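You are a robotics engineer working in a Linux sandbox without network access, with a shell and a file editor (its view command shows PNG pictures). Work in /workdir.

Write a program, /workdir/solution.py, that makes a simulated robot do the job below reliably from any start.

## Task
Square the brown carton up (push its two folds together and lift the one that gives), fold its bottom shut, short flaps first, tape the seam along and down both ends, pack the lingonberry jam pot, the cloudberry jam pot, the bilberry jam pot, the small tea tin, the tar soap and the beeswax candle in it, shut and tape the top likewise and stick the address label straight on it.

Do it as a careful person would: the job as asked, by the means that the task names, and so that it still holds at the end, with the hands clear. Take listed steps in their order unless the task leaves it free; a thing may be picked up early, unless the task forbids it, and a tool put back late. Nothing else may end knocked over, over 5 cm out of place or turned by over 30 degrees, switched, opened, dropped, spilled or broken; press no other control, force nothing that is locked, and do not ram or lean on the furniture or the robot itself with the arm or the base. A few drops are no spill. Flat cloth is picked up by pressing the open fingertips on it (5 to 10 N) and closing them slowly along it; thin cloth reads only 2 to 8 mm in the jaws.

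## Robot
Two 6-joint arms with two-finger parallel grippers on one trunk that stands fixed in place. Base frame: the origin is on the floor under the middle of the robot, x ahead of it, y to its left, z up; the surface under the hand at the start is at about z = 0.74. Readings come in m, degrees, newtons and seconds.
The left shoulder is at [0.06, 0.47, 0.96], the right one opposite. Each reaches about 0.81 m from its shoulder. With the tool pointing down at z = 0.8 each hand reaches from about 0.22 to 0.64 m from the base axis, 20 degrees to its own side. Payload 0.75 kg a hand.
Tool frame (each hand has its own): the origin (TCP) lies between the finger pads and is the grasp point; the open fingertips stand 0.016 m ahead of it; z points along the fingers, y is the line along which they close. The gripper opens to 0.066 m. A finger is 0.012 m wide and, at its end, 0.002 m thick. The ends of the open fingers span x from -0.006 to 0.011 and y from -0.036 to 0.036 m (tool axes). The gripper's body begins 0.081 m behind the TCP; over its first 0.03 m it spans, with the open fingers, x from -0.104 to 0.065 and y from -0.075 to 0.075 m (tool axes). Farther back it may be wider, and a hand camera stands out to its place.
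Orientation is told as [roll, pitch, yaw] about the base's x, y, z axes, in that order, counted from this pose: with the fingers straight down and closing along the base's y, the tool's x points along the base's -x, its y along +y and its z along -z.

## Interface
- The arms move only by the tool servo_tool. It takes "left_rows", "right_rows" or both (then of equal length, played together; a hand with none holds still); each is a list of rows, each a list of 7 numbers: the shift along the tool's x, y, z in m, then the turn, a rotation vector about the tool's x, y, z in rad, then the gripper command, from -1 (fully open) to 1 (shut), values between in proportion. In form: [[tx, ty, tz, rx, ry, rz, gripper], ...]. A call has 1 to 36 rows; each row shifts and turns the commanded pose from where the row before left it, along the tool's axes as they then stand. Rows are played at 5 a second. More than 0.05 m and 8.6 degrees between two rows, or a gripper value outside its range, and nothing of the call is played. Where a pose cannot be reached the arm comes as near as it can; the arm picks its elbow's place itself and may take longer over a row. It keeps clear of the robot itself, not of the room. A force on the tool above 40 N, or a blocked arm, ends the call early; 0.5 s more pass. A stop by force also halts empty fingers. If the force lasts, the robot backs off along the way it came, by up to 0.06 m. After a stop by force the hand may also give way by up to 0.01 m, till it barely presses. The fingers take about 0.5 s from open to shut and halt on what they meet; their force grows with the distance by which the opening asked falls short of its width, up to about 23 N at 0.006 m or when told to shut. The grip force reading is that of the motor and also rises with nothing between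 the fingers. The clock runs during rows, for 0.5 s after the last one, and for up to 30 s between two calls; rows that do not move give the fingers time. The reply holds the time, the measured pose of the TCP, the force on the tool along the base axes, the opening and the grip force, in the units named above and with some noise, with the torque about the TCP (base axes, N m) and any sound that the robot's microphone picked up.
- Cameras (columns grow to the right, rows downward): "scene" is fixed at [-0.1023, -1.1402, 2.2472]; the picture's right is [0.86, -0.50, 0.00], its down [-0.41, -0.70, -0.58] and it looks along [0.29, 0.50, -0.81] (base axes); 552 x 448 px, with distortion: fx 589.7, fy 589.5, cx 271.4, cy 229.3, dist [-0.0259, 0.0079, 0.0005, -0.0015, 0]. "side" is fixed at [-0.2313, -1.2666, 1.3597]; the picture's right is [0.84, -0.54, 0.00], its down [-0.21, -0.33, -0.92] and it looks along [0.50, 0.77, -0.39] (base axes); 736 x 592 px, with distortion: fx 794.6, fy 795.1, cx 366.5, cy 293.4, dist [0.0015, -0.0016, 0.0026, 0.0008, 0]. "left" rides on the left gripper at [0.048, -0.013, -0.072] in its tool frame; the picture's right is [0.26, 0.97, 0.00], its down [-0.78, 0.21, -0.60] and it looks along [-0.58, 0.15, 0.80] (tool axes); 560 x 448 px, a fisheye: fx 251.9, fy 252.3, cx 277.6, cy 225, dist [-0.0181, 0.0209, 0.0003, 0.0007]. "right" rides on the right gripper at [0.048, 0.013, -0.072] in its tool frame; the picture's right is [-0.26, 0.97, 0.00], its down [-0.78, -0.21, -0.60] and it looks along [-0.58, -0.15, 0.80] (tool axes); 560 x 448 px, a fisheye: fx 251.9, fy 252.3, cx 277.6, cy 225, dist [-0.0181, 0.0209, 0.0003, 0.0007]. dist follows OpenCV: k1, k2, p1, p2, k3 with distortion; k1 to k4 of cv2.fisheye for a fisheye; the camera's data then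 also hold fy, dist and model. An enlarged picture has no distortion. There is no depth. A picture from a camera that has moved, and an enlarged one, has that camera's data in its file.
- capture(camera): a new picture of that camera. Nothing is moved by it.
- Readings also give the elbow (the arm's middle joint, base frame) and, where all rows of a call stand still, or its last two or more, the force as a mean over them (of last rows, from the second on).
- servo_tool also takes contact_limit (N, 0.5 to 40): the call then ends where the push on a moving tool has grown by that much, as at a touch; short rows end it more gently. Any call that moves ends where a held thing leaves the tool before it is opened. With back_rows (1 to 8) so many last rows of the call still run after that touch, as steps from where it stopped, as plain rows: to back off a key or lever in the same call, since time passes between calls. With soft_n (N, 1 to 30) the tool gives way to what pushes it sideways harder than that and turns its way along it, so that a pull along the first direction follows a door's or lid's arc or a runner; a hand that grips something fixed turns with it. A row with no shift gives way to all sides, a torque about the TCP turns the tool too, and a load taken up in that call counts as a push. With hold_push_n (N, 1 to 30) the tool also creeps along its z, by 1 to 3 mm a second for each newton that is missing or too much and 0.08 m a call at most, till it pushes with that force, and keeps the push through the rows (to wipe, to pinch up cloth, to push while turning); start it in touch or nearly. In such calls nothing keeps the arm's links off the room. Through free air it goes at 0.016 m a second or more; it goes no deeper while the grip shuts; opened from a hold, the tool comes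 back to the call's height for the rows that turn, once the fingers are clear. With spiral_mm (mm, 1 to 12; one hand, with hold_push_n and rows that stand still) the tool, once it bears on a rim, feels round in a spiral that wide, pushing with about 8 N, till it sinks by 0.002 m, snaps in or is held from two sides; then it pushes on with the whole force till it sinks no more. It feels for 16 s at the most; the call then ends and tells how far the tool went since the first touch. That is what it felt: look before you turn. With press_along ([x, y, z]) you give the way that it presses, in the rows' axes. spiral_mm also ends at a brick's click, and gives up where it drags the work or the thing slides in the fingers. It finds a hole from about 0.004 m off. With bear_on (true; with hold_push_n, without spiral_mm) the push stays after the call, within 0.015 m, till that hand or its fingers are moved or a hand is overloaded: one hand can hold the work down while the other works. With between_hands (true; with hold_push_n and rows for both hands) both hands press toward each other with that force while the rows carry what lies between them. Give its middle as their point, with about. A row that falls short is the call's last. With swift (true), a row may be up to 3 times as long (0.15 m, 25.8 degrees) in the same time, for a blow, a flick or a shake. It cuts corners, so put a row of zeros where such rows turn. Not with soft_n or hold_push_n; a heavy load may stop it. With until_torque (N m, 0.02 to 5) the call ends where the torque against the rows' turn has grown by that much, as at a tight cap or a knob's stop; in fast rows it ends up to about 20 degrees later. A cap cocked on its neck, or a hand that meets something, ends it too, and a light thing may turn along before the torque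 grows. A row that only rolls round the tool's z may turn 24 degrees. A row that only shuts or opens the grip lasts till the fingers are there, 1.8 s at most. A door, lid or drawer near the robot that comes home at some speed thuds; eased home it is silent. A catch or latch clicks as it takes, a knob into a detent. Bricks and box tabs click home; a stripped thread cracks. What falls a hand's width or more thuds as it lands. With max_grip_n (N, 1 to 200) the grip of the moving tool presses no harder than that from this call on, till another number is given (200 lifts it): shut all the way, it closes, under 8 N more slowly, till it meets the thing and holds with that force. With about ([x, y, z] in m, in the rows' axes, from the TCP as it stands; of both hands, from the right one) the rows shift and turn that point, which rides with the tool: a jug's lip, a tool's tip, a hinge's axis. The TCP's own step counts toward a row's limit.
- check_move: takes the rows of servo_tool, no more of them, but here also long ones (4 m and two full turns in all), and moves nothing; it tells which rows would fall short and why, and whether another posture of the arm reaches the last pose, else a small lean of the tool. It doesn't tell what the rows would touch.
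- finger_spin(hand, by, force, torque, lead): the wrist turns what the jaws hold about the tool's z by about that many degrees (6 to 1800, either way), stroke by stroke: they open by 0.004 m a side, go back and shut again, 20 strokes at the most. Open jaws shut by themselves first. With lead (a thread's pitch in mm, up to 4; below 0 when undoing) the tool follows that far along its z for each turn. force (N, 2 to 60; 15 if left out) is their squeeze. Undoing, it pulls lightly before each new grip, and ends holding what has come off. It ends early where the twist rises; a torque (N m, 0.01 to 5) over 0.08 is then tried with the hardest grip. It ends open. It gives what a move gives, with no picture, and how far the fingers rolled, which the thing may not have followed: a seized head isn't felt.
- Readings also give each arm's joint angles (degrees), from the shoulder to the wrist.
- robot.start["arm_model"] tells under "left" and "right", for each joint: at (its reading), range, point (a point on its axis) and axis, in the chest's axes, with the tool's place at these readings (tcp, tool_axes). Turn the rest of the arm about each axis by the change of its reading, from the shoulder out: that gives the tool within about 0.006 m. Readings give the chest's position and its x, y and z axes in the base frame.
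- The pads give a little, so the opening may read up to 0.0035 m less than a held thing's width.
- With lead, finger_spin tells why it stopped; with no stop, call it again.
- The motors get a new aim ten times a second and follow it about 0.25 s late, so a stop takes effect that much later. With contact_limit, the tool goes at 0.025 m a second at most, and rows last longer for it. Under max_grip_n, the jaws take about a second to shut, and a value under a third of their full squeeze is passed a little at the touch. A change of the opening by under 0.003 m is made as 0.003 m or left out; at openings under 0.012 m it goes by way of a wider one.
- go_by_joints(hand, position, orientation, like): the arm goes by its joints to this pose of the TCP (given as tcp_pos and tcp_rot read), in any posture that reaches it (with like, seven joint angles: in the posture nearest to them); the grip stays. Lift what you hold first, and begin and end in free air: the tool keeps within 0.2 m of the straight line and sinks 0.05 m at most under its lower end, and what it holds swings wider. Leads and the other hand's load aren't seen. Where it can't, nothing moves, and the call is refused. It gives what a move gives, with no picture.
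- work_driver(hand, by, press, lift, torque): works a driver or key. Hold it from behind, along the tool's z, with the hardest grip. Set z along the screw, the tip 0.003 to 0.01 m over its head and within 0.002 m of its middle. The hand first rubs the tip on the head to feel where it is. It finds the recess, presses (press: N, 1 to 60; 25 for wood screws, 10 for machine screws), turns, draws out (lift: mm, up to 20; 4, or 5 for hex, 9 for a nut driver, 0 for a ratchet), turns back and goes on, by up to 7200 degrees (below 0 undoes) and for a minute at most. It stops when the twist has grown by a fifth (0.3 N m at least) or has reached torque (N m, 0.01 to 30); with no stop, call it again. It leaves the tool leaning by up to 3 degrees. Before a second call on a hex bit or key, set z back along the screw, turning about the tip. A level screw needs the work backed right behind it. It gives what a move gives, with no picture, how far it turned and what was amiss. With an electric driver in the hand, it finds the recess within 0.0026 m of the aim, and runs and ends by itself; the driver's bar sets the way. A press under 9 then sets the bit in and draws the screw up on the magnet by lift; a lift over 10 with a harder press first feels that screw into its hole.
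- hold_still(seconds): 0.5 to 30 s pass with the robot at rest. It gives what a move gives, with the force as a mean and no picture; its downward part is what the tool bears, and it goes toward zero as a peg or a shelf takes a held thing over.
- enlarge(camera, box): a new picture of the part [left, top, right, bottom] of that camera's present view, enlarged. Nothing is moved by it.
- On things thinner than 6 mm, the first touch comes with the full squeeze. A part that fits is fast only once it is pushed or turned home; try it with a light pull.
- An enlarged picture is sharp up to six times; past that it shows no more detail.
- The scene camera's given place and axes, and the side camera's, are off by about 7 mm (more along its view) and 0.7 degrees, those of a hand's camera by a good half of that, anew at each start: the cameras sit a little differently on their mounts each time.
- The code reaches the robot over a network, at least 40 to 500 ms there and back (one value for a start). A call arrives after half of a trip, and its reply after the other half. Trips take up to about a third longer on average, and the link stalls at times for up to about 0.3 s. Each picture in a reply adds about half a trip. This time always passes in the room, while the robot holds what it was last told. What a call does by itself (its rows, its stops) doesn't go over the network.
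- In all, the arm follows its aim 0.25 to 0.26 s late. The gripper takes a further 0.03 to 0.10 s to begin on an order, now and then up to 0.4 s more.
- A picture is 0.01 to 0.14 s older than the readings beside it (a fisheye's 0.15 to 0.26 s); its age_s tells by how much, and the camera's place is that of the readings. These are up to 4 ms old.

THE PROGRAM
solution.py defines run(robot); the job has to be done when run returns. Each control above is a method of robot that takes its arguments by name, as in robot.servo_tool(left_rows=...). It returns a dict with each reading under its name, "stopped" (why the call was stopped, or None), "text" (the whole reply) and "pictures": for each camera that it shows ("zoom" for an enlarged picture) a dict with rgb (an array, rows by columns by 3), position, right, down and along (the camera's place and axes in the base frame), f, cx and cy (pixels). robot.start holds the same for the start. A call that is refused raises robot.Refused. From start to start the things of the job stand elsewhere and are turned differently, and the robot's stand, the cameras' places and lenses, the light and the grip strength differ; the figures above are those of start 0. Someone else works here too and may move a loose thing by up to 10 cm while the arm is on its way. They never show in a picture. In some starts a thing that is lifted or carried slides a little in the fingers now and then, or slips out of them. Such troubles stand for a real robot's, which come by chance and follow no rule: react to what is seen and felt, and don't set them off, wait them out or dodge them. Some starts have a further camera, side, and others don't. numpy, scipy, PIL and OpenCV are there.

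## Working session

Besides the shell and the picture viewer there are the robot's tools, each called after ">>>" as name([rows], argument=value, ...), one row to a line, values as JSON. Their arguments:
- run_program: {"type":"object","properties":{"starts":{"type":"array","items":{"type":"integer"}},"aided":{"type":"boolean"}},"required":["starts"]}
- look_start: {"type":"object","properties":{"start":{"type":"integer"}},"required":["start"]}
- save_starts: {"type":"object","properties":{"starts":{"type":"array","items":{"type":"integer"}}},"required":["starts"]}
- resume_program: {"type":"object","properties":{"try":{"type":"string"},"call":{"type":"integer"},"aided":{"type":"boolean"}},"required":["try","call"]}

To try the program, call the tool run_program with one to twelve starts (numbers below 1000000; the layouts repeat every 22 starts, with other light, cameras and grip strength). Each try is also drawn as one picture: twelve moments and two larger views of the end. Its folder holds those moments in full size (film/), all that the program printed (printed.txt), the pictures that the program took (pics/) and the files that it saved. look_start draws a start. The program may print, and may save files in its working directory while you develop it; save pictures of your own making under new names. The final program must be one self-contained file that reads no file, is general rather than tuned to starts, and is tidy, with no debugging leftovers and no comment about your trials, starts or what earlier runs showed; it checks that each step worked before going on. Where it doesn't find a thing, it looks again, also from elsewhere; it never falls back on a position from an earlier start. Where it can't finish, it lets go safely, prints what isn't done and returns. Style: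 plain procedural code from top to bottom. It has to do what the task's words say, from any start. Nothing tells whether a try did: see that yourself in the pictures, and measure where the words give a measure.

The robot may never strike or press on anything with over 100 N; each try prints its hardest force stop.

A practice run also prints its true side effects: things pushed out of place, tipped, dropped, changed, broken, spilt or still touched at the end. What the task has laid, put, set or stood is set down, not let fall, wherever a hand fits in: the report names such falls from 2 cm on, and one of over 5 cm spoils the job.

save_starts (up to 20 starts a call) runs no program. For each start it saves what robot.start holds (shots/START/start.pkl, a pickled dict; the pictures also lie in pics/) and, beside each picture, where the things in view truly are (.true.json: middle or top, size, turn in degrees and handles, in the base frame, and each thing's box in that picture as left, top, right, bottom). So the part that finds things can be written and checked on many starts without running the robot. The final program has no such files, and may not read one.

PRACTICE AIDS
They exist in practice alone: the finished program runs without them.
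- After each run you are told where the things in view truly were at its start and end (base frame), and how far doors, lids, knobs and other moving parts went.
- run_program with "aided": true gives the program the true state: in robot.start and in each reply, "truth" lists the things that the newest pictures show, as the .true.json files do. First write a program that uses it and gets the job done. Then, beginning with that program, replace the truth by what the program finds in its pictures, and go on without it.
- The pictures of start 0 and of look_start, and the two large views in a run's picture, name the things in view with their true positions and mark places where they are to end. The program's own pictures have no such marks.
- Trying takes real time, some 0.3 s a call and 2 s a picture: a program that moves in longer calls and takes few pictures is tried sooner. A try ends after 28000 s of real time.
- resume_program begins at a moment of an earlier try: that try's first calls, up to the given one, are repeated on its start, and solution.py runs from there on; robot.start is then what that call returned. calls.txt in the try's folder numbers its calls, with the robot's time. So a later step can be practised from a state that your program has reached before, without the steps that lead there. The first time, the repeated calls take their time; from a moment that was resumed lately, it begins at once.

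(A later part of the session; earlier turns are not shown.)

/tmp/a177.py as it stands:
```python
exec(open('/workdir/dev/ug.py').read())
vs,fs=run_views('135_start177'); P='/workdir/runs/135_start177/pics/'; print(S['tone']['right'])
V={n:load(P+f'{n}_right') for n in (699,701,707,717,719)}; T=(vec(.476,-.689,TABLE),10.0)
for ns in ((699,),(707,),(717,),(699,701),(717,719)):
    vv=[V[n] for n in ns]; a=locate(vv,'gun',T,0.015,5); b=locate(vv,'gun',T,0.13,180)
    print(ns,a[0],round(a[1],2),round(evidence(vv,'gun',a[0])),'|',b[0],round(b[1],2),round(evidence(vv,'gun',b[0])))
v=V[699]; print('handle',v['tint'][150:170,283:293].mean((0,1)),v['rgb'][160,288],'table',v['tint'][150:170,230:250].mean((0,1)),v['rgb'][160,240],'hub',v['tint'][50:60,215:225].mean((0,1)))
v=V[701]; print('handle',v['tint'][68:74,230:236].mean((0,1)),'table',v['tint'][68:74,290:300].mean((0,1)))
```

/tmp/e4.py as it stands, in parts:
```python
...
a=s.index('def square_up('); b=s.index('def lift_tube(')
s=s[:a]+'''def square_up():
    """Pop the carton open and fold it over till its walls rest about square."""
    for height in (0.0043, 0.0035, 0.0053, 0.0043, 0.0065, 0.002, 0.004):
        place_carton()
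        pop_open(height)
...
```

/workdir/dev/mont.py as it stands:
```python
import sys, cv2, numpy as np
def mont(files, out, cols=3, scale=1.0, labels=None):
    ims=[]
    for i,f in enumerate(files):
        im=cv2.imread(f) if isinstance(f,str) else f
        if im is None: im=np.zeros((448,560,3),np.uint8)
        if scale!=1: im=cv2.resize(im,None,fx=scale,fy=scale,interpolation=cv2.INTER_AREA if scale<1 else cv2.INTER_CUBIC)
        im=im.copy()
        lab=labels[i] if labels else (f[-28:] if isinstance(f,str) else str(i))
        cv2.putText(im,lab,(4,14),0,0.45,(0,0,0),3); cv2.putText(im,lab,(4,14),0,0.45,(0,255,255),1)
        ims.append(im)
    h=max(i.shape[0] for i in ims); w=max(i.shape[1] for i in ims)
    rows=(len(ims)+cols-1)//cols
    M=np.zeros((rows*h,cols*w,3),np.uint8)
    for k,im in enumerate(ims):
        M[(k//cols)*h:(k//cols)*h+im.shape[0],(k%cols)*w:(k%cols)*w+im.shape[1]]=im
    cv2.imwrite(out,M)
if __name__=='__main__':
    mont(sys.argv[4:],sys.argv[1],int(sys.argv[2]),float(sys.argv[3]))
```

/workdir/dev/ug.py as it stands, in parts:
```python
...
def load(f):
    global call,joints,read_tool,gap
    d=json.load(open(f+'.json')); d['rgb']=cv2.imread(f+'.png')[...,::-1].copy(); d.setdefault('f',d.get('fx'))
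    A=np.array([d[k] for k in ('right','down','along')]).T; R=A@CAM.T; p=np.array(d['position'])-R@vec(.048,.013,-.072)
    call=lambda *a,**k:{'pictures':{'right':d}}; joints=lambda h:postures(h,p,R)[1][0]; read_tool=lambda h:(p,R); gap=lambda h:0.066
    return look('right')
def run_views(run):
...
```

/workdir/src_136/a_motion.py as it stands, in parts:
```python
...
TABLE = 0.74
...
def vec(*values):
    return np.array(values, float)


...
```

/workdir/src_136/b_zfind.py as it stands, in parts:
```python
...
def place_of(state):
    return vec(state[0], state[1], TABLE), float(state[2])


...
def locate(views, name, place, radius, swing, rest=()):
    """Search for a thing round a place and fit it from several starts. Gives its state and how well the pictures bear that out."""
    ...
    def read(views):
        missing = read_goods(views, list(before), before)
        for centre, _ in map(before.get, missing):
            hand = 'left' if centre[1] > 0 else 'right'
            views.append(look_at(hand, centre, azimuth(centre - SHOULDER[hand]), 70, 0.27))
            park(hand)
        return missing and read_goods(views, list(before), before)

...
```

```bash
cd /workdir && python3 /tmp/a177.py | sed -n 2,6p & cd /workdir; cat > /tmp/c177.py <<'E'
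exec(open('/workdir/dev/ug.py').read())
for run in sys.argv[1:]:
    vs,fs=run_views(run); g=json.load(open('/workdir/dev/guns.json'))[str(int(run[-3:])%22)]; out=run[-3:]
    near=[f for f in fs[12:] if (lambda d:np.linalg.norm(np.array(d['position'][:2])-g[:2])<0.06 and 0.96<d['position'][2]<1.02 and d['along'][0]<-0.3)(json.load(open(f+'.json')))]
    for f in near[:1]+near[-1:]:
        v=load(f); new=v['handle']; c=locate([v],'gun',(vec(*g[:2],TABLE),g[2]),0.13,180); T=place_of(c[0])
        v['handle']=v['red']; a=locate([v],'gun',T,0.015,5); v['handle']=new; b=locate([v],'gun',T,0.015,5)
        out+=' | old %.2f %+.0f new %.2f %+.0f'%(a[1],a[0][2],b[1],b[0][2])
    print(out,flush=True)
E
ls -d runs/135_* runs/132_* | xargs -n1 basename | OMP_NUM_THREADS=1 OPENBLAS_NUM_THREADS=1 timeout 70 xargs -n 11 -P 2 python3 /tmp/c177.py 2>&1 | sort | cut -c1-170; wait
```

```text
(699,) [ 0.473 -0.671 12.709] 0.68 -13 | [ 0.473 -0.672 12.414] 0.68 -14
(707,) [ 0.472 -0.672 12.918] 0.71 -12 | [ 0.473 -0.673 12.869] 0.71 -15
(717,) [ 0.474 -0.672 12.564] 0.69 -16 | [ 0.474 -0.672 12.564] 0.69 -16
(699, 701) [ 0.475 -0.674 12.615] 0.74 -31 | [ 0.475 -0.675 12.376] 0.74 -31
(717, 719) [ 0.475 -0.676 12.552] 0.74 -34 | [ 0.475 -0.676 12.552] 0.74 -34
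165 | old 0.87 -9 new 0.88 -9 | old 0.91 -13 new 0.91 -13
166 | old 0.72 +38 new 0.78 +38 | old 0.75 +39 new 0.78 +39
167 | old 0.78 +8 new 0.87 +8 | old 0.78 +8 new 0.87 +8
168 | old 0.81 +16 new 0.86 +15 | old 0.78 +15 new 0.85 +15
169 | old 0.84 +39 new 0.85 +38 | old 0.86 +34 new 0.88 +34
170 | old 0.80 +3 new 0.86 +4 | old 0.86 +5 new 0.89 +5
171 | old 0.80 -8 new 0.83 -8 | old 0.80 -8 new 0.83 -8
172 | old 0.81 +14 new 0.88 +14 | old 0.83 +15 new 0.89 +15
173 | old 0.86 +13 new 0.92 +13 | old 0.82 +13 new 0.89 +13
174 | old 0.79 +31 new 0.82 +31 | old 0.82 +34 new 0.84 +34
175 | old 0.90 -8 new 0.93 -8 | old 0.89 -12 new 0.91 -12
176 | old 0.84 +23 new 0.89 +23 | old 0.84 +23 new 0.89 +23
177 | old 0.61 +13 new 0.71 +13 | old 0.52 +13 new 0.68 +12
178 | old 0.82 +18 new 0.87 +18 | old 0.79 +15 new 0.91 +15
179 | old 0.74 +11 new 0.84 +11 | old 0.74 +12 new 0.83 +11
180 | old 0.85 +10 new 0.89 +10 | old 0.87 +10 new 0.91 +10
181 | old 0.82 +29 new 0.89 +28 | old 0.87 +23 new 0.93 +23
182 | old 0.88 +9 new 0.91 +9 | old 0.87 +9 new 0.91 +9
183 | old 0.80 +14 new 0.82 +14 | old 0.78 +14 new 0.80 +14
184 | old 0.80 +36 new 0.86 +35 | old 0.80 +36 new 0.85 +35
185 | old 0.89 -18 new 0.92 -17 | old 0.86 -11 new 0.89 -11
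186 | old 0.85 +4 new 0.85 +4 | old 0.85 +5 new 0.87 +5
```

```bash
cd /workdir && python3 dev/mk.py final && cp solution.py final_136.py && rm -rf src_136 && cp -r src src_136 && python3 -c "import solution; print('ok')"
```

```text
ok
```

>>> run_program(starts=[190,191,192,193,194,195,196,197,198,199])

```text
start 190: the program ran to its end; ended at 1558 s after 860 calls; force stops 0; side effects: none; picture: runs/136_start190/film.png
truly, at the start (base frame, m): lingonberry jam pot middle [0.463, 0.011, 0.771], turned -120.0 degrees; brown carton inside top [0.45, -0.179, 0.818], turned -90.0 degrees; cloudberry jam pot middle [0.335, 0.017, 0.771], turned -67.0 degrees; bilberry jam pot middle [0.496, 0.105, 0.771], turned -87.0 degrees; small tea tin middle [0.567, -0.004, 0.774], turned 1.0 degrees; tar soap middle [0.554, 0.266, 0.753], turned -61.0 degrees; beeswax candle middle [0.388, 0.128, 0.769], turned 46.0 degrees; address label middle [0.616, 0.113, 0.815], turned -100.0 degrees; brown carton left bottom flap middle [0.41, -0.148, 0.748], turned to 0.0 degrees (shut 90.0, open 0.0); brown carton front bottom flap middle [0.406, -0.178, 0.742], turned to 0.0 degrees (shut 90.0, open 0.0); label feeder middle [0.642, 0.108, 0.777], turned -100.0 degrees; brown carton left wall middle [0.493, -0.149, 0.748], turned to 2.0 degrees (shut 90.0, open 0.0); brown carton back bottom flap middle [0.405, -0.328, 0.751], turned to 0.0 degrees (shut 90.0, open 0.0); brown carton right bottom flap middle [0.409, -0.359, 0.744], turned to -0.0 degrees (shut 90.0, open 0.0); brown carton back wall middle [0.491, -0.329, 0.751], turned to 178.0 degrees (shut 90.0, open 0.0); brown carton left top flap middle [0.575, -0.149, 0.748], turned to 0.0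 degrees (shut 90.0, open 0.0)
truly, at the end (base frame, m): brown carton middle [0.385, -0.029, 0.79], turned -5.0 degrees; lingonberry jam pot middle [0.445, -0.145, 0.779], turned 98.0 degrees; brown carton inside top [0.378, -0.105, 0.748], turned -5.0 degrees; cloudberry jam pot middle [0.304, -0.132, 0.779], turned 138.0 degrees; bilberry jam pot middle [0.446, -0.082, 0.779], turned 4.0 degrees; small tea tin middle [0.305, -0.059, 0.781], turned 91.0 degrees; tar soap middle [0.377, -0.076, 0.756], turned -95.0 degrees; beeswax candle middle [0.377, -0.138, 0.772], turned -5.0 degrees; address label middle [0.389, -0.105, 0.84], turned -95.0 degrees; red tape gun middle [0.514, -0.588, 0.769], turned 17.0 degrees; brown carton back wall middle [0.377, -0.182, 0.79], turned to 92.5 degrees (shut 90.0, open 0.0); brown carton back top flap middle [0.381, -0.144, 0.838], turned to 90.3 degrees (shut 90.0, open 0.0); brown carton right top flap middle [0.449, -0.113, 0.834], turned to 90.0 degrees (shut 90.0, open 0.0); brown carton left top flap middle [0.313, -0.098, 0.834], turned to 90.0 degrees (shut 90.0, open 0.0); brown carton front top flap middle [0.381, -0.067, 0.838], turned to 90.1 degrees (shut 90.0, open 0.0)
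truly, parts that move: brown carton left bottom flap turns from 90 (shut) to 0 (open) degrees: 0 at the start, 0 to 105.7 on the way, 89.7 at the end; brown carton front bottom flap turns from 90 (shut) to 0 (open) degrees: 0 at the start, -1.1 to 90.3 on the way, 90 at the end; brown carton left wall turns from 90 (shut) to 0 (open) degrees: 2 at the start, 2 to 99.8 on the way, 87.5 at the end; brown carton back bottom flap turns from 90 (shut) to 0 (open) degrees: 0 at the start, -5.3 to 90.3 on the way, 90 at the end; brown carton right bottom flap turns from 90 (shut) to 0 (open) degrees: -0 at the start, -0.1 to 112.6 on the way, 89.7 at the end; brown carton back wall turns from 90 (shut) to 0 (open) degrees: 178 at the start, 45 to 178 on the way, 92.5 at the end; brown carton left top flap turns from 90 (shut) to 0 (open) degrees: 0 at the start, 0 to 108.2 on the way, 90 at the end; brown carton right wall turns from 90 (shut) to 0 (open) degrees: 2 at the start, 2 to 135 on the way, 87.5 at the end
The box is packed, taped and labelled.

start 191: the program ran to its end; ended at 1609 s after 817 calls; force stops 0; side effects: none; picture: runs/136_start191/film.png
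truly, at the start (base frame, m): brown carton middle [0.46, -0.398, 0.742], turned -76.0 degrees; lingonberry jam pot middle [0.336, 0.102, 0.771], turned -24.0 degrees; brown carton inside top [0.42, -0.408, 0.818], turned -76.0 degrees; cloudberry jam pot middle [0.353, -0.197, 0.771], turned 112.0 degrees; bilberry jam pot middle [0.471, -0.103, 0.771], turned 125.0 degrees; small tea tin middle [0.298, -0.278, 0.774], turned 174.0 degrees; tar soap middle [0.531, 0.018, 0.753], turned -58.0 degrees; beeswax candle middle [0.339, -0.004, 0.769], turned -132.0 degrees; address label middle [0.65, -0.12, 0.815], turned -102.0 degrees; brown carton left bottom flap middle [0.373, -0.388, 0.748], turned to 0.0 degrees (shut 90.0, open 0.0); brown carton front bottom flap middle [0.377, -0.418, 0.742], turned to 0.0 degrees (shut 90.0, open 0.0); brown carton back bottom flap middle [0.412, -0.564, 0.751], turned to 0.0 degrees (shut 90.0, open 0.0); brown carton left wall middle [0.453, -0.369, 0.748], turned to 2.0 degrees (shut 90.0, open 0.0); brown carton right bottom flap middle [0.423, -0.592, 0.744], turned to -0.0 degrees (shut 90.0, open 0.0); brown carton back wall middle [0.496, -0.544, 0.751], turned to 178.0 degrees (shut 90.0, open 0.0); brown carton right wall middle [0.503, -0.573, 0.744], turned to 2.0 degrees (shut 90.0, open 0.0)
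truly, at the end (base frame, m): brown carton middle [0.368, -0.187, 0.79], turned 1.0 degrees; lingonberry jam pot middle [0.439, -0.298, 0.779], turned 33.0 degrees; brown carton inside top [0.369, -0.264, 0.748], turned 1.0 degrees; cloudberry jam pot middle [0.296, -0.294, 0.779], turned -152.0 degrees; bilberry jam pot middle [0.44, -0.232, 0.779], turned -133.0 degrees; small tea tin middle [0.291, -0.231, 0.781], turned -39.0 degrees; tar soap middle [0.367, -0.232, 0.756], turned -89.0 degrees; beeswax candle middle [0.37, -0.296, 0.772], turned -123.0 degrees; address label middle [0.383, -0.268, 0.84], turned -89.0 degrees; brown carton back top flap middle [0.376, -0.303, 0.838], turned to 90.3 degrees (shut 90.0, open 0.0); brown carton back wall middle [0.377, -0.341, 0.79], turned to 92.5 degrees (shut 90.0, open 0.0); brown carton left top flap middle [0.303, -0.263, 0.834], turned to 90.0 degrees (shut 90.0, open 0.0); brown carton right top flap middle [0.441, -0.264, 0.834], turned to 90.0 degrees (shut 90.0, open 0.0); brown carton front top flap middle [0.368, -0.225, 0.838], turned to 90.2 degrees (shut 90.0, open 0.0); brown carton left wall middle [0.265, -0.266, 0.79], turned to 87.5 degrees (shut 90.0, open 0.0); brown carton back bottom flap middle [0.376, -0.303, 0.742], turned to 90.0 degrees (shut 90.0, open 0.0)
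truly, parts that move: brown carton left bottom flap turns from 90 (shut) to 0 (open) degrees: 0 at the start, 0 to 103.7 on the way, 89.7 at the end; brown carton front bottom flap turns from 90 (shut) to 0 (open) degrees: 0 at the start, -1.5 to 90.3 on the way, 90 at the end; brown carton back bottom flap turns from 90 (shut) to 0 (open) degrees: 0 at the start, -6.5 to 90.3 on the way, 90 at the end; brown carton left wall turns from 90 (shut) to 0 (open) degrees: 2 at the start, 2 to 99.9 on the way, 87.5 at the end; brown carton right bottom flap turns from 90 (shut) to 0 (open) degrees: -0 at the start, -0.1 to 110.4 on the way, 89.7 at the end; brown carton back wall turns from 90 (shut) to 0 (open) degrees: 178 at the start, 45 to 178 on the way, 92.5 at the end; brown carton right wall turns from 90 (shut) to 0 (open) degrees: 2 at the start, 2 to 135 on the way, 87.5 at the end; brown carton right top flap turns from 90 (shut) to 0 (open) degrees: -0 at the start, -0 to 103.2 on the way, 90 at the end
The box is packed, taped and labelled.

start 192: the program ran to its end; ended at 1467 s after 761 calls; force stops 0; side effects: none; picture: runs/136_start192/film.png
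truly, at the start (base frame, m): lingonberry jam pot middle [0.635, -0.071, 0.771], turned -163.0 degrees; brown carton inside top [0.464, -0.285, 0.818], turned -82.0 degrees; cloudberry jam pot middle [0.554, 0.181, 0.771], turned -22.0 degrees; bilberry jam pot middle [0.41, 0.236, 0.771], turned 92.0 degrees; small tea tin middle [0.388, -0.095, 0.774], turned -105.0 degrees; tar soap middle [0.426, 0.106, 0.753], turned 177.0 degrees; beeswax candle middle [0.507, 0.078, 0.769], turned 49.0 degrees; address label middle [0.626, 0.045, 0.815], turned -81.0 degrees; brown carton left bottom flap middle [0.42, -0.26, 0.748], turned to 0.0 degrees (shut 90.0, open 0.0); brown carton front bottom flap middle [0.42, -0.291, 0.742], turned to 0.0 degrees (shut 90.0, open 0.0); brown carton left wall middle [0.501, -0.249, 0.748], turned to 2.0 degrees (shut 90.0, open 0.0); brown carton left top flap middle [0.583, -0.237, 0.748], turned to 0.0 degrees (shut 90.0, open 0.0); brown carton back bottom flap middle [0.441, -0.439, 0.751], turned to 0.0 degrees (shut 90.0, open 0.0); brown carton front top flap middle [0.591, -0.267, 0.742], turned to 0.0 degrees (shut 90.0, open 0.0); brown carton back wall middle [0.526, -0.427, 0.751], turned to 178.0 degrees (shut 90.0, open 0.0); brown carton right bottom flap middle [0.449, -0.468, 0.744], turned to -0.0 degrees (shut 90.0, open 0.0)
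truly, at the end (base frame, m): brown carton middle [0.407, -0.02, 0.79], turned -6.0 degrees; lingonberry jam pot middle [0.465, -0.135, 0.779], turned 85.0 degrees; brown carton inside top [0.4, -0.096, 0.748], turned -6.0 degrees; cloudberry jam pot middle [0.326, -0.119, 0.779], turned 178.0 degrees; bilberry jam pot middle [0.473, -0.07, 0.779], turned -169.0 degrees; small tea tin middle [0.33, -0.054, 0.781], turned 69.0 degrees; tar soap middle [0.407, -0.061, 0.756], turned -95.0 degrees; beeswax candle middle [0.397, -0.127, 0.772], turned 166.0 degrees; address label middle [0.413, -0.101, 0.84], turned -95.0 degrees; brown carton back wall middle [0.399, -0.173, 0.79], turned to 92.5 degrees (shut 90.0, open 0.0); brown carton back top flap middle [0.402, -0.135, 0.838], turned to 90.3 degrees (shut 90.0, open 0.0); red tape gun middle [0.57, -0.636, 0.769], turned 6.0 degrees; brown carton front top flap middle [0.403, -0.058, 0.838], turned to 90.3 degrees (shut 90.0, open 0.0); brown carton right top flap middle [0.471, -0.105, 0.834], turned to 90.0 degrees (shut 90.0, open 0.0); brown carton left top flap middle [0.335, -0.088, 0.834], turned to 90.0 degrees (shut 90.0, open 0.0)
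truly, parts that move: brown carton left bottom flap turns from 90 (shut) to 0 (open) degrees: 0 at the start, 0 to 103.5 on the way, 89.7 at the end; brown carton front bottom flap turns from 90 (shut) to 0 (open) degrees: 0 at the start, -1.4 to 90.3 on the way, 90 at the end; brown carton left wall turns from 90 (shut) to 0 (open) degrees: 2 at the start, 2 to 99 on the way, 87.5 at the end; brown carton left top flap turns from 90 (shut) to 0 (open) degrees: 0 at the start, 0 to 107.2 on the way, 90 at the end; brown carton back bottom flap turns from 90 (shut) to 0 (open) degrees: 0 at the start, -5.9 to 90.3 on the way, 90 at the end; brown carton front top flap turns from 90 (shut) to 0 (open) degrees: 0 at the start, -8.6 to 90.3 on the way, 90.3 at the end; brown carton back wall turns from 90 (shut) to 0 (open) degrees: 178 at the start, 45 to 178 on the way, 92.5 at the end; brown carton right bottom flap turns from 90 (shut) to 0 (open) degrees: -0 at the start, -0 to 107.7 on the way, 89.7 at the end
The box is packed, taped and labelled.

start 193: the program ran to its end; ended at 1511 s after 767 calls; force stops 0; side effects: none; picture: runs/136_start193/film.png
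truly, at the start (base frame, m): brown carton middle [0.408, -0.238, 0.742], turned -103.0 degrees; lingonberry jam pot middle [0.369, -0.001, 0.771], turned 155.0 degrees; brown carton inside top [0.367, -0.228, 0.818], turned -103.0 degrees; cloudberry jam pot middle [0.551, -0.059, 0.771], turned 153.0 degrees; bilberry jam pot middle [0.425, 0.15, 0.771], turned 55.0 degrees; small tea tin middle [0.273, 0.005, 0.774], turned -134.0 degrees; tar soap middle [0.459, 0.043, 0.753], turned 137.0 degrees; beeswax candle middle [0.427, 0.239, 0.769], turned -97.0 degrees; address label middle [0.565, 0.067, 0.815], turned -75.0 degrees; brown carton back top flap middle [0.457, -0.403, 0.751], turned to 0.0 degrees (shut 90.0, open 0.0); brown carton right top flap middle [0.447, -0.432, 0.744], turned to -0.0 degrees (shut 90.0, open 0.0); brown carton back wall middle [0.373, -0.383, 0.751], turned to 178.0 degrees (shut 90.0, open 0.0); brown carton right wall middle [0.366, -0.413, 0.744], turned to 2.0 degrees (shut 90.0, open 0.0); brown carton front top flap middle [0.492, -0.257, 0.742], turned to 0.0 degrees (shut 90.0, open 0.0); brown carton left top flap middle [0.495, -0.227, 0.748], turned to 0.0 degrees (shut 90.0, open 0.0); brown carton left wall middle [0.414, -0.208, 0.748], turned to 2.0 degrees (shut 90.0, open 0.0)
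truly, at the end (base frame, m): brown carton middle [0.381, -0.027, 0.79], turned -5.0 degrees; lingonberry jam pot middle [0.444, -0.142, 0.779], turned -179.0 degrees; brown carton inside top [0.375, -0.104, 0.748], turned -5.0 degrees; cloudberry jam pot middle [0.309, -0.137, 0.779], turned 105.0 degrees; bilberry jam pot middle [0.447, -0.079, 0.779], turned 78.0 degrees; small tea tin middle [0.302, -0.065, 0.781], turned 5.0 degrees; tar soap middle [0.377, -0.072, 0.756], turned 84.0 degrees; beeswax candle middle [0.376, -0.145, 0.772], turned 120.0 degrees; address label middle [0.385, -0.11, 0.84], turned -94.0 degrees; red tape gun middle [0.487, -0.648, 0.769], turned -5.0 degrees; brown carton back wall middle [0.375, -0.181, 0.79], turned to 92.5 degrees (shut 90.0, open 0.0); brown carton back top flap middle [0.378, -0.143, 0.838], turned to 90.3 degrees (shut 90.0, open 0.0); brown carton right top flap middle [0.446, -0.111, 0.834], turned to 90.0 degrees (shut 90.0, open 0.0); brown carton left top flap middle [0.31, -0.097, 0.834], turned to 90.0 degrees (shut 90.0, open 0.0); label feeder middle [0.59, 0.074, 0.777], turned -75.0 degrees; brown carton front top flap middle [0.378, -0.065, 0.838], turned to 90.0 degrees (shut 90.0, open 0.0)
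truly, parts that move: brown carton back top flap turns from 90 (shut) to 0 (open) degrees: 0 at the start, -7.1 to 90.3 on the way, 90.3 at the end; brown carton right top flap turns from 90 (shut) to 0 (open) degrees: -0 at the start, -0.1 to 105.3 on the way, 90 at the end; brown carton back wall turns from 90 (shut) to 0 (open) degrees: 178 at the start, 45 to 178 on the way, 92.5 at the end; brown carton right wall turns from 90 (shut) to 0 (open) degrees: 2 at the start, 2 to 135 on the way, 87.5 at the end; brown carton front top flap turns from 90 (shut) to 0 (open) degrees: 0 at the start, -7.5 to 90.3 on the way, 90 at the end; brown carton left top flap turns from 90 (shut) to 0 (open) degrees: 0 at the start, 0 to 107.9 on the way, 90 at the end; brown carton left wall turns from 90 (shut) to 0 (open) degrees: 2 at the start, 2 to 100.9 on the way, 87.5 at the end; brown carton right bottom flap turns from 90 (shut) to 0 (open) degrees: -0 at the start, -0 to 112.2 on the way, 89.7 at the end
The box is packed, taped and labelled.

start 194: the program ran to its end; ended at 220 s after 124 calls; force stops 0; side effects: none; picture: runs/136_start194/film.png
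truly, at the start (base frame, m): brown carton middle [0.5, -0.125, 0.742], turned -90.0 degrees; lingonberry jam pot middle [0.42, 0.288, 0.771], turned 4.0 degrees; brown carton inside top [0.458, -0.125, 0.818], turned -90.0 degrees; cloudberry jam pot middle [0.563, 0.017, 0.771], turned -25.0 degrees; bilberry jam pot middle [0.456, 0.163, 0.771], turned 16.0 degrees; small tea tin middle [0.453, 0.034, 0.774], turned 106.0 degrees; tar soap middle [0.547, 0.107, 0.753], turned 64.0 degrees; beeswax candle middle [0.331, 0.109, 0.769], turned 136.0 degrees; address label middle [0.655, 0.13, 0.815], turned -90.0 degrees; brown carton front bottom flap middle [0.414, -0.125, 0.742], turned to 0.0 degrees (shut 90.0, open 0.0); brown carton left bottom flap middle [0.418, -0.095, 0.748], turned to 0.0 degrees (shut 90.0, open 0.0); brown carton back bottom flap middle [0.414, -0.275, 0.751], turned to 0.0 degrees (shut 90.0, open 0.0); brown carton left wall middle [0.5, -0.095, 0.748], turned to 2.0 degrees (shut 90.0, open 0.0); brown carton right bottom flap middle [0.417, -0.305, 0.744], turned to -0.0 degrees (shut 90.0, open 0.0); brown carton back wall middle [0.5, -0.275, 0.751], turned to 178.0 degrees (shut 90.0, open 0.0); brown carton right wall middle [0.5, -0.305, 0.744], turned to 2.0 degrees (shut 90.0, open 0.0)
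truly, at the end (base frame, m): brown carton middle [0.5, -0.125, 0.742], turned -90.0 degrees; lingonberry jam pot middle [0.42, 0.288, 0.771], turned 4.0 degrees; brown carton inside top [0.458, -0.125, 0.818], turned -90.0 degrees; cloudberry jam pot middle [0.533, -0.719, 0.771], turned -22.0 degrees; bilberry jam pot middle [0.555, 0.276, 0.771], turned 31.0 degrees; small tea tin middle [0.602, -0.649, 0.774], turned 107.0 degrees; tar soap middle [0.561, 0.183, 0.753], turned 63.0 degrees; beeswax candle middle [0.453, -0.663, 0.769], turned 136.0 degrees; address label middle [0.655, 0.13, 0.815], turned -90.0 degrees; red tape gun middle [0.524, -0.536, 0.769], turned 10.0 degrees; brown carton right bottom flap middle [0.417, -0.305, 0.744], turned to -0.0 degrees (shut 90.0, open 0.0); brown carton back bottom flap middle [0.414, -0.275, 0.751], turned to 0.0 degrees (shut 90.0, open 0.0); brown carton right wall middle [0.5, -0.305, 0.744], turned to 2.0 degrees (shut 90.0, open 0.0); brown carton back wall middle [0.5, -0.275, 0.751], turned to 178.0 degrees (shut 90.0, open 0.0); brown carton right top flap middle [0.582, -0.305, 0.744], turned to -0.0 degrees (shut 90.0, open 0.0); brown carton back top flap middle [0.586, -0.275, 0.751], turned to 0.0 degrees (shut 90.0, open 0.0)
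truly, parts that move: brown carton front bottom flap turns from 90 (shut) to 0 (open) degrees: 0 at the start, 0 to 0 on the way, 0 at the end; brown carton left bottom flap turns from 90 (shut) to 0 (open) degrees: 0 at the start, 0 to 0 on the way, 0 at the end; brown carton back bottom flap turns from 90 (shut) to 0 (open) degrees: 0 at the start, 0 to 0 on the way, 0 at the end; brown carton left wall turns from 90 (shut) to 0 (open) degrees: 2 at the start, 2 to 2 on the way, 2 at the end; brown carton right bottom flap turns from 90 (shut) to 0 (open) degrees: -0 at the start, -0 to -0 on the way, -0 at the end; brown carton back wall turns from 90 (shut) to 0 (open) degrees: 178 at the start, 178 to 178 on the way, 178 at the end; brown carton right wall turns from 90 (shut) to 0 (open) degrees: 2 at the start, 2 to 2 on the way, 2 at the end; brown carton right top flap turns from 90 (shut) to 0 (open) degrees: -0 at the start, -0 to -0 on the way, -0 at the end
Stopped: the goods could not be moved out of the way. Not done: making room, squaring the carton up, standing it up, folding its bottom shut, taping its bottom, turning it over, packing it, folding its top shut, taping its top, labelling it.

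start 195: the program ran to its end; ended at 1803 s after 920 calls; force stops 0; side effects: none; picture: runs/136_start195/film.png
truly, at the start (base frame, m): lingonberry jam pot middle [0.477, -0.13, 0.771], turned -88.0 degrees; brown carton inside top [0.489, -0.308, 0.818], turned -105.0 degrees; cloudberry jam pot middle [0.302, 0.094, 0.771], turned -23.0 degrees; bilberry jam pot middle [0.36, -0.067, 0.771], turned -125.0 degrees; small tea tin middle [0.446, 0.028, 0.774], turned 123.0 degrees; tar soap middle [0.271, -0.002, 0.753], turned 175.0 degrees; beeswax candle middle [0.581, 0.095, 0.769], turned 163.0 degrees; address label middle [0.573, -0.021, 0.815], turned -95.0 degrees; brown carton back bottom flap middle [0.407, -0.441, 0.751], turned to 0.0 degrees (shut 90.0, open 0.0); brown carton front bottom flap middle [0.446, -0.296, 0.742], turned to 0.0 degrees (shut 90.0, open 0.0); brown carton left bottom flap middle [0.458, -0.268, 0.748], turned to 0.0 degrees (shut 90.0, open 0.0); brown carton right bottom flap middle [0.403, -0.471, 0.744], turned to -0.0 degrees (shut 90.0, open 0.0); brown carton back wall middle [0.49, -0.463, 0.751], turned to 178.0 degrees (shut 90.0, open 0.0); brown carton left wall middle [0.537, -0.29, 0.748], turned to 2.0 degrees (shut 90.0, open 0.0); brown carton back top flap middle [0.573, -0.486, 0.751], turned to 0.0 degrees (shut 90.0, open 0.0); brown carton left top flap middle [0.617, -0.311, 0.748], turned to 0.0 degrees (shut 90.0, open 0.0)
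truly, at the end (base frame, m): brown carton middle [0.379, -0.029, 0.79], turned -6.0 degrees; lingonberry jam pot middle [0.445, -0.15, 0.779], turned 117.0 degrees; cloudberry jam pot middle [0.3, -0.132, 0.779], turned 47.0 degrees; bilberry jam pot middle [0.441, -0.081, 0.779], turned 56.0 degrees; small tea tin middle [0.299, -0.064, 0.781], turned -124.0 degrees; tar soap middle [0.373, -0.072, 0.756], turned 84.0 degrees; beeswax candle middle [0.368, -0.14, 0.772], turned 36.0 degrees; address label middle [0.385, -0.106, 0.84], turned -95.0 degrees; brown carton back wall middle [0.37, -0.182, 0.79], turned to 92.5 degrees (shut 90.0, open 0.0); brown carton back top flap middle [0.374, -0.144, 0.838], turned to 90.3 degrees (shut 90.0, open 0.0); red tape gun middle [0.491, -0.708, 0.769], turned 14.0 degrees; brown carton right top flap middle [0.443, -0.114, 0.834], turned to 90.0 degrees (shut 90.0, open 0.0); brown carton left top flap middle [0.306, -0.097, 0.834], turned to 90.0 degrees (shut 90.0, open 0.0); brown carton front top flap middle [0.375, -0.067, 0.838], turned to 90.2 degrees (shut 90.0, open 0.0)
truly, parts that move: brown carton back bottom flap turns from 90 (shut) to 0 (open) degrees: 0 at the start, -7.1 to 90.3 on the way, 90 at the end; brown carton front bottom flap turns from 90 (shut) to 0 (open) degrees: 0 at the start, -1.4 to 90.3 on the way, 90 at the end; brown carton left bottom flap turns from 90 (shut) to 0 (open) degrees: 0 at the start, 0 to 107 on the way, 89.7 at the end; brown carton right bottom flap turns from 90 (shut) to 0 (open) degrees: -0 at the start, -0.1 to 110.6 on the way, 89.7 at the end; brown carton back wall turns from 90 (shut) to 0 (open) degrees: 178 at the start, 45 to 178 on the way, 92.5 at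 the end; brown carton left wall turns from 90 (shut) to 0 (open) degrees: 2 at the start, 2 to 135 on the way, 87.5 at the end; brown carton back top flap turns from 90 (shut) to 0 (open) degrees: 0 at the start, -9.8 to 90.3 on the way, 90.3 at the end; brown carton left top flap turns from 90 (shut) to 0 (open) degrees: 0 at the start, 0 to 107.9 on the way, 90 at the end
The box is packed, taped and labelled.

start 196: the program ran to its end; ended at 1671 s after 801 calls; force stops 0; side effects: none; picture: runs/136_start196/film.png
truly, at the start (base frame, m): brown carton middle [0.413, -0.228, 0.742], turned -119.0 degrees; lingonberry jam pot middle [0.332, 0.113, 0.771], turned 7.0 degrees; brown carton inside top [0.377, -0.208, 0.818], turned -119.0 degrees; cloudberry jam pot middle [0.425, 0.057, 0.771], turned -114.0 degrees; bilberry jam pot middle [0.546, 0.125, 0.771], turned 156.0 degrees; small tea tin middle [0.304, 0.026, 0.774], turned -72.0 degrees; tar soap middle [0.426, 0.151, 0.753], turned 68.0 degrees; beeswax candle middle [0.438, -0.053, 0.769], turned -155.0 degrees; address label middle [0.558, -0.015, 0.815], turned -73.0 degrees; brown carton left bottom flap middle [0.356, -0.162, 0.748], turned to 0.0 degrees (shut 90.0, open 0.0); brown carton front bottom flap middle [0.338, -0.186, 0.742], turned to 0.0 degrees (shut 90.0, open 0.0); brown carton left wall middle [0.428, -0.202, 0.748], turned to 2.0 degrees (shut 90.0, open 0.0); brown carton back bottom flap middle [0.265, -0.317, 0.751], turned to 0.0 degrees (shut 90.0, open 0.0); brown carton back wall middle [0.34, -0.359, 0.751], turned to 178.0 degrees (shut 90.0, open 0.0); brown carton left top flap middle [0.5, -0.242, 0.748], turned to 0.0 degrees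 (shut 90.0, open 0.0); brown carton front top flap middle [0.489, -0.27, 0.742], turned to 0.0 degrees (shut 90.0, open 0.0)
truly, at the end (base frame, m): brown carton middle [0.362, -0.189, 0.79], turned 1.0 degrees; lingonberry jam pot middle [0.43, -0.304, 0.779], turned 169.0 degrees; brown carton inside top [0.363, -0.266, 0.748], turned 1.0 degrees; cloudberry jam pot middle [0.292, -0.302, 0.779], turned 111.0 degrees; bilberry jam pot middle [0.429, -0.235, 0.779], turned -156.0 degrees; small tea tin middle [0.289, -0.236, 0.781], turned 106.0 degrees; tar soap middle [0.364, -0.234, 0.756], turned 90.0 degrees; beeswax candle middle [0.366, -0.303, 0.772], turned -52.0 degrees; address label middle [0.341, -0.266, 0.84], turned -89.0 degrees; brown carton back top flap middle [0.37, -0.305, 0.838], turned to 90.3 degrees (shut 90.0, open 0.0); brown carton back wall middle [0.371, -0.343, 0.79], turned to 92.5 degrees (shut 90.0, open 0.0); brown carton left top flap middle [0.298, -0.266, 0.834], turned to 90.0 degrees (shut 90.0, open 0.0); brown carton right top flap middle [0.435, -0.266, 0.834], turned to 90.0 degrees (shut 90.0, open 0.0); brown carton front top flap middle [0.362, -0.228, 0.838], turned to 90.2 degrees (shut 90.0, open 0.0); brown carton left wall middle [0.259, -0.268, 0.79], turned to 87.5 degrees (shut 90.0, open 0.0); brown carton right wall middle [0.473, -0.264, 0.79], turned to 87.5 degrees (shut 90.0, open 0.0)
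truly, parts that move: brown carton left bottom flap turns from 90 (shut) to 0 (open) degrees: 0 at the start, 0 to 107.3 on the way, 89.7 at the end; brown carton front bottom flap turns from 90 (shut) to 0 (open) degrees: 0 at the start, -0.8 to 90.3 on the way, 90 at the end; brown carton left wall turns from 90 (shut) to 0 (open) degrees: 2 at the start, 2 to 101 on the way, 87.5 at the end; brown carton back bottom flap turns from 90 (shut) to 0 (open) degrees: 0 at the start, -5.8 to 90.3 on the way, 90 at the end; brown carton back wall turns from 90 (shut) to 0 (open) degrees: 178 at the start, 45 to 178 on the way, 92.5 at the end; brown carton left top flap turns from 90 (shut) to 0 (open) degrees: 0 at the start, 0 to 107.3 on the way, 90 at the end; brown carton front top flap turns from 90 (shut) to 0 (open) degrees: 0 at the start, -8 to 90.3 on the way, 90.2 at the end; brown carton right top flap turns from 90 (shut) to 0 (open) degrees: -0 at the start, -0 to 102.5 on the way, 90 at the end
The box is packed, taped and labelled.

start 197: the program ran to its end; ended at 1730 s after 929 calls; force stops 0; side effects: none; picture: runs/136_start197/film.png
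truly, at the start (base frame, m): brown carton middle [0.454, -0.323, 0.742], turned -95.0 degrees; lingonberry jam pot middle [0.546, -0.152, 0.771], turned -154.0 degrees; brown carton inside top [0.412, -0.319, 0.818], turned -95.0 degrees; cloudberry jam pot middle [0.313, -0.023, 0.771], turned 111.0 degrees; bilberry jam pot middle [0.513, 0.088, 0.771], turned -77.0 degrees; small tea tin middle [0.339, 0.143, 0.774], turned 101.0 degrees; tar soap middle [0.44, -0.041, 0.753], turned 4.0 degrees; beeswax candle middle [0.473, -0.118, 0.769], turned 84.0 degrees; address label middle [0.588, -0.028, 0.815], turned -88.0 degrees; brown carton left bottom flap middle [0.374, -0.285, 0.748], turned to 0.0 degrees (shut 90.0, open 0.0); brown carton front bottom flap middle [0.368, -0.315, 0.742], turned to 0.0 degrees (shut 90.0, open 0.0); brown carton left wall middle [0.456, -0.293, 0.748], turned to 2.0 degrees (shut 90.0, open 0.0); brown carton back bottom flap middle [0.355, -0.464, 0.751], turned to 0.0 degrees (shut 90.0, open 0.0); brown carton back wall middle [0.441, -0.472, 0.751], turned to 178.0 degrees (shut 90.0, open 0.0); brown carton left top flap middle [0.538, -0.3, 0.748], turned to 0.0 degrees (shut 90.0, open 0.0); brown carton right bottom flap middle [0.356, -0.495, 0.744], turned to -0.0 degrees (shut 90.0, open 0.0)
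truly, at the end (base frame, m): brown carton middle [0.367, -0.188, 0.79], turned 1.0 degrees; lingonberry jam pot middle [0.44, -0.299, 0.779], turned 134.0 degrees; brown carton inside top [0.368, -0.264, 0.748], turned 1.0 degrees; cloudberry jam pot middle [0.299, -0.297, 0.779], turned -9.0 degrees; bilberry jam pot middle [0.437, -0.233, 0.779], turned -35.0 degrees; small tea tin middle [0.296, -0.236, 0.781], turned -45.0 degrees; tar soap middle [0.37, -0.232, 0.756], turned 92.0 degrees; beeswax candle middle [0.369, -0.3, 0.772], turned -64.0 degrees; address label middle [0.382, -0.265, 0.84], turned -89.0 degrees; brown carton back top flap middle [0.375, -0.303, 0.838], turned to 90.3 degrees (shut 90.0, open 0.0); brown carton back wall middle [0.376, -0.341, 0.79], turned to 92.5 degrees (shut 90.0, open 0.0); brown carton left top flap middle [0.302, -0.264, 0.834], turned to 90.0 degrees (shut 90.0, open 0.0); brown carton right top flap middle [0.44, -0.265, 0.834], turned to 90.0 degrees (shut 90.0, open 0.0); brown carton front top flap middle [0.367, -0.226, 0.838], turned to 90.3 degrees (shut 90.0, open 0.0); brown carton left wall middle [0.264, -0.267, 0.79], turned to 87.5 degrees (shut 90.0, open 0.0); brown carton back bottom flap middle [0.375, -0.303, 0.742], turned to 90.0 degrees (shut 90.0, open 0.0)
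truly, parts that move: brown carton left bottom flap turns from 90 (shut) to 0 (open) degrees: 0 at the start, 0 to 103.9 on the way, 89.7 at the end; brown carton front bottom flap turns from 90 (shut) to 0 (open) degrees: 0 at the start, -1.7 to 90.3 on the way, 90 at the end; brown carton left wall turns from 90 (shut) to 0 (open) degrees: 2 at the start, 2 to 100.5 on the way, 87.5 at the end; brown carton back bottom flap turns from 90 (shut) to 0 (open) degrees: 0 at the start, -5.5 to 90.3 on the way, 90 at the end; brown carton back wall turns from 90 (shut) to 0 (open) degrees: 178 at the start, 45 to 178 on the way, 92.5 at the end; brown carton left top flap turns from 90 (shut) to 0 (open) degrees: 0 at the start, 0 to 106.6 on the way, 90 at the end; brown carton right bottom flap turns from 90 (shut) to 0 (open) degrees: -0 at the start, -0 to 107.7 on the way, 89.7 at the end; brown carton right wall turns from 90 (shut) to 0 (open) degrees: 2 at the start, 2 to 135 on the way, 87.5 at the end
The box is packed, taped and labelled.

start 198: the program ran to its end; ended at 1685 s after 915 calls; force stops 0; side effects: none; picture: runs/136_start198/film.png
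truly, at the start (base frame, m): lingonberry jam pot middle [0.489, -0.036, 0.771], turned 61.0 degrees; brown carton inside top [0.466, -0.408, 0.818], turned -84.0 degrees; cloudberry jam pot middle [0.441, 0.078, 0.771], turned 95.0 degrees; bilberry jam pot middle [0.554, -0.177, 0.771], turned 4.0 degrees; small tea tin middle [0.429, -0.203, 0.774], turned 118.0 degrees; tar soap middle [0.326, 0.109, 0.753], turned 143.0 degrees; beeswax candle middle [0.387, -0.046, 0.769], turned 60.0 degrees; address label middle [0.599, -0.046, 0.815], turned -94.0 degrees; brown carton left bottom flap middle [0.423, -0.382, 0.748], turned to 0.0 degrees (shut 90.0, open 0.0); brown carton front bottom flap middle [0.422, -0.413, 0.742], turned to 0.0 degrees (shut 90.0, open 0.0); brown carton left wall middle [0.505, -0.374, 0.748], turned to 2.0 degrees (shut 90.0, open 0.0); brown carton left top flap middle [0.587, -0.366, 0.748], turned to 0.0 degrees (shut 90.0, open 0.0); brown carton back bottom flap middle [0.437, -0.562, 0.751], turned to 0.0 degrees (shut 90.0, open 0.0); brown carton front top flap middle [0.594, -0.395, 0.742], turned to 0.0 degrees (shut 90.0, open 0.0); brown carton back wall middle [0.523, -0.553, 0.751], turned to 178.0 degrees (shut 90.0, open 0.0); brown carton right bottom flap middle [0.444, -0.591, 0.744], turned to -0.0 degrees (shut 90.0, open 0.0)
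truly, at the end (base frame, m): brown carton middle [0.37, -0.19, 0.79], turned 1.0 degrees; lingonberry jam pot middle [0.441, -0.297, 0.779], turned 37.0 degrees; brown carton inside top [0.372, -0.266, 0.748], turned 1.0 degrees; cloudberry jam pot middle [0.305, -0.302, 0.779], turned -27.0 degrees; bilberry jam pot middle [0.441, -0.238, 0.779], turned -100.0 degrees; small tea tin middle [0.299, -0.237, 0.781], turned 44.0 degrees; tar soap middle [0.373, -0.227, 0.756], turned 91.0 degrees; beeswax candle middle [0.373, -0.298, 0.772], turned 108.0 degrees; address label middle [0.381, -0.265, 0.84], turned -89.0 degrees; brown carton back top flap middle [0.379, -0.305, 0.838], turned to 90.3 degrees (shut 90.0, open 0.0); brown carton back wall middle [0.379, -0.343, 0.79], turned to 92.5 degrees (shut 90.0, open 0.0); brown carton left top flap middle [0.306, -0.266, 0.834], turned to 90.0 degrees (shut 90.0, open 0.0); brown carton right top flap middle [0.444, -0.267, 0.834], turned to 90.0 degrees (shut 90.0, open 0.0); brown carton front top flap middle [0.371, -0.228, 0.838], turned to 90.3 degrees (shut 90.0, open 0.0); brown carton left wall middle [0.268, -0.268, 0.79], turned to 87.5 degrees (shut 90.0, open 0.0); brown carton back bottom flap middle [0.379, -0.305, 0.742], turned to 90.0 degrees (shut 90.0, open 0.0)
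truly, parts that move: brown carton left bottom flap turns from 90 (shut) to 0 (open) degrees: 0 at the start, 0 to 104.1 on the way, 89.7 at the end; brown carton front bottom flap turns from 90 (shut) to 0 (open) degrees: 0 at the start, -1.1 to 90.3 on the way, 90 at the end; brown carton left wall turns from 90 (shut) to 0 (open) degrees: 2 at the start, 2 to 99.8 on the way, 87.5 at the end; brown carton left top flap turns from 90 (shut) to 0 (open) degrees: 0 at the start, 0 to 106.8 on the way, 90 at the end; brown carton back bottom flap turns from 90 (shut) to 0 (open) degrees: 0 at the start, -5.7 to 90.3 on the way, 90 at the end; brown carton front top flap turns from 90 (shut) to 0 (open) degrees: 0 at the start, -7.9 to 90.3 on the way, 90.3 at the end; brown carton back wall turns from 90 (shut) to 0 (open) degrees: 178 at the start, 45 to 178 on the way, 92.5 at the end; brown carton right bottom flap turns from 90 (shut) to 0 (open) degrees: -0 at the start, -0 to 108.5 on the way, 89.7 at the end
The box is packed, taped and labelled.

start 199: the program ran to its end; ended at 1610 s after 854 calls; force stops 0; side effects: none; picture: runs/136_start199/film.png
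truly, at the start (base frame, m): brown carton middle [0.45, -0.275, 0.742], turned -90.0 degrees; lingonberry jam pot middle [0.496, -0.118, 0.771], turned -61.0 degrees; brown carton inside top [0.408, -0.275, 0.818], turned -90.0 degrees; cloudberry jam pot middle [0.36, 0.163, 0.771], turned -85.0 degrees; bilberry jam pot middle [0.488, 0.052, 0.771], turned -6.0 degrees; small tea tin middle [0.408, -0.104, 0.774], turned 112.0 degrees; tar soap middle [0.363, 0.079, 0.753], turned 65.0 degrees; beeswax candle middle [0.442, -0.015, 0.769], turned 81.0 degrees; address label middle [0.605, -0.02, 0.815], turned -90.0 degrees; brown carton left bottom flap middle [0.367, -0.245, 0.748], turned to 0.0 degrees (shut 90.0, open 0.0); brown carton front bottom flap middle [0.364, -0.275, 0.742], turned to 0.0 degrees (shut 90.0, open 0.0); brown carton left wall middle [0.45, -0.245, 0.748], turned to 2.0 degrees (shut 90.0, open 0.0); brown carton back bottom flap middle [0.363, -0.425, 0.751], turned to 0.0 degrees (shut 90.0, open 0.0); brown carton left top flap middle [0.532, -0.245, 0.748], turned to 0.0 degrees (shut 90.0, open 0.0); brown carton back wall middle [0.45, -0.425, 0.751], turned to 178.0 degrees (shut 90.0, open 0.0); brown carton front top flap middle [0.536, -0.275, 0.742], turned to 0.0 degrees (shut 90.0, open 0.0)
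truly, at the end (base frame, m): brown carton middle [0.365, -0.187, 0.79], turned 1.0 degrees; lingonberry jam pot middle [0.432, -0.299, 0.779], turned 172.0 degrees; brown carton inside top [0.366, -0.263, 0.748], turned 1.0 degrees; cloudberry jam pot middle [0.297, -0.297, 0.779], turned 151.0 degrees; bilberry jam pot middle [0.433, -0.234, 0.779], turned 170.0 degrees; small tea tin middle [0.289, -0.233, 0.781], turned 10.0 degrees; tar soap middle [0.363, -0.23, 0.756], turned -88.0 degrees; beeswax candle middle [0.365, -0.3, 0.772], turned -39.0 degrees; address label middle [0.38, -0.258, 0.84], turned -89.0 degrees; brown carton back top flap middle [0.373, -0.302, 0.838], turned to 90.3 degrees (shut 90.0, open 0.0); brown carton back wall middle [0.374, -0.34, 0.79], turned to 92.5 degrees (shut 90.0, open 0.0); brown carton left top flap middle [0.301, -0.263, 0.834], turned to 89.9 degrees (shut 90.0, open 0.0); brown carton right top flap middle [0.438, -0.264, 0.834], turned to 89.9 degrees (shut 90.0, open 0.0); brown carton front top flap middle [0.365, -0.225, 0.838], turned to 90.2 degrees (shut 90.0, open 0.0); brown carton left wall middle [0.263, -0.265, 0.79], turned to 87.5 degrees (shut 90.0, open 0.0); brown carton back bottom flap middle [0.373, -0.302, 0.742], turned to 90.0 degrees (shut 90.0, open 0.0)
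truly, parts that move: brown carton left bottom flap turns from 90 (shut) to 0 (open) degrees: 0 at the start, 0 to 107.5 on the way, 89.7 at the end; brown carton front bottom flap turns from 90 (shut) to 0 (open) degrees: 0 at the start, -1.7 to 90.3 on the way, 90 at the end; brown carton left wall turns from 90 (shut) to 0 (open) degrees: 2 at the start, 2 to 100.1 on the way, 87.5 at the end; brown carton back bottom flap turns from 90 (shut) to 0 (open) degrees: 0 at the start, -7.4 to 90.3 on the way, 90 at the end; brown carton left top flap turns from 90 (shut) to 0 (open) degrees: 0 at the start, 0 to 108.1 on the way, 89.9 at the end; brown carton back wall turns from 90 (shut) to 0 (open) degrees: 178 at the start, 45 to 178 on the way, 92.5 at the end; brown carton front top flap turns from 90 (shut) to 0 (open) degrees: 0 at the start, -8.4 to 90.3 on the way, 90.2 at the end; brown carton right bottom flap turns from 90 (shut) to 0 (open) degrees: -0 at the start, -0 to 111.2 on the way, 89.7 at the end
The box is packed, taped and labelled.
```

```bash
cd /workdir && cmp solution.py final_136.py && cmp solution.py runs/136_start199/solution.py && echo same; grep -nE "^ *(log|peek\w*)\(|DEV|truth|pickle|[^_]open\(" solution.py | head -3; python3 - <<'E'
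import glob,cv2,numpy as np
T=[]
for n in range(190,200):
    im=cv2.imread(sorted(glob.glob(f'/workdir/runs/136_start{n}/film/*.png'))[-1]); im=cv2.resize(im,(493,400))
    cv2.putText(im,str(n),(5,22),0,0.8,(0,255,255),2); T.append(im)
T+=[0*T[0]]*2
cv2.imwrite('/workdir/v/end136.png',np.vstack([np.hstack(T[i:i+4]) for i in (0,4,8)]))
E
python3 dev/mont.py v/m194.png 3 0.7 $(ls runs/136_start194/pics/*.png | tail -6); tail -n 30 runs/136_start194/calls.txt | awk '{printf "%s %s %s; ", $1,$2,substr($4,1,3)}'
```

```text
same
95 156.5 go_; 96 166.9 go_; 97 168.3 ser; 98 168.4 cap; 99 169.9 ser; 100 171.3 ser; 101 173.3 ser; 102 175.6 ser; 103 182.4 ser; 104 184.1 ser; 105 185.9 ser; 106 187.3 ser; 107 187.4 cap; 108 189.1 ser; 109 191.5 go_; 110 192.9 ser; 111 193.1 cap; 112 194.5 ser; 113 195.9 ser; 114 198.0 ser; 115 200.2 ser; 116 207.4 ser; 117 209.1 ser; 118 210.9 ser; 119 212.3 ser; 120 212.5 cap; 121 214.1 ser; 122 215.9 ser; 123 217.8 ser; 124 219.9 go_; 
```

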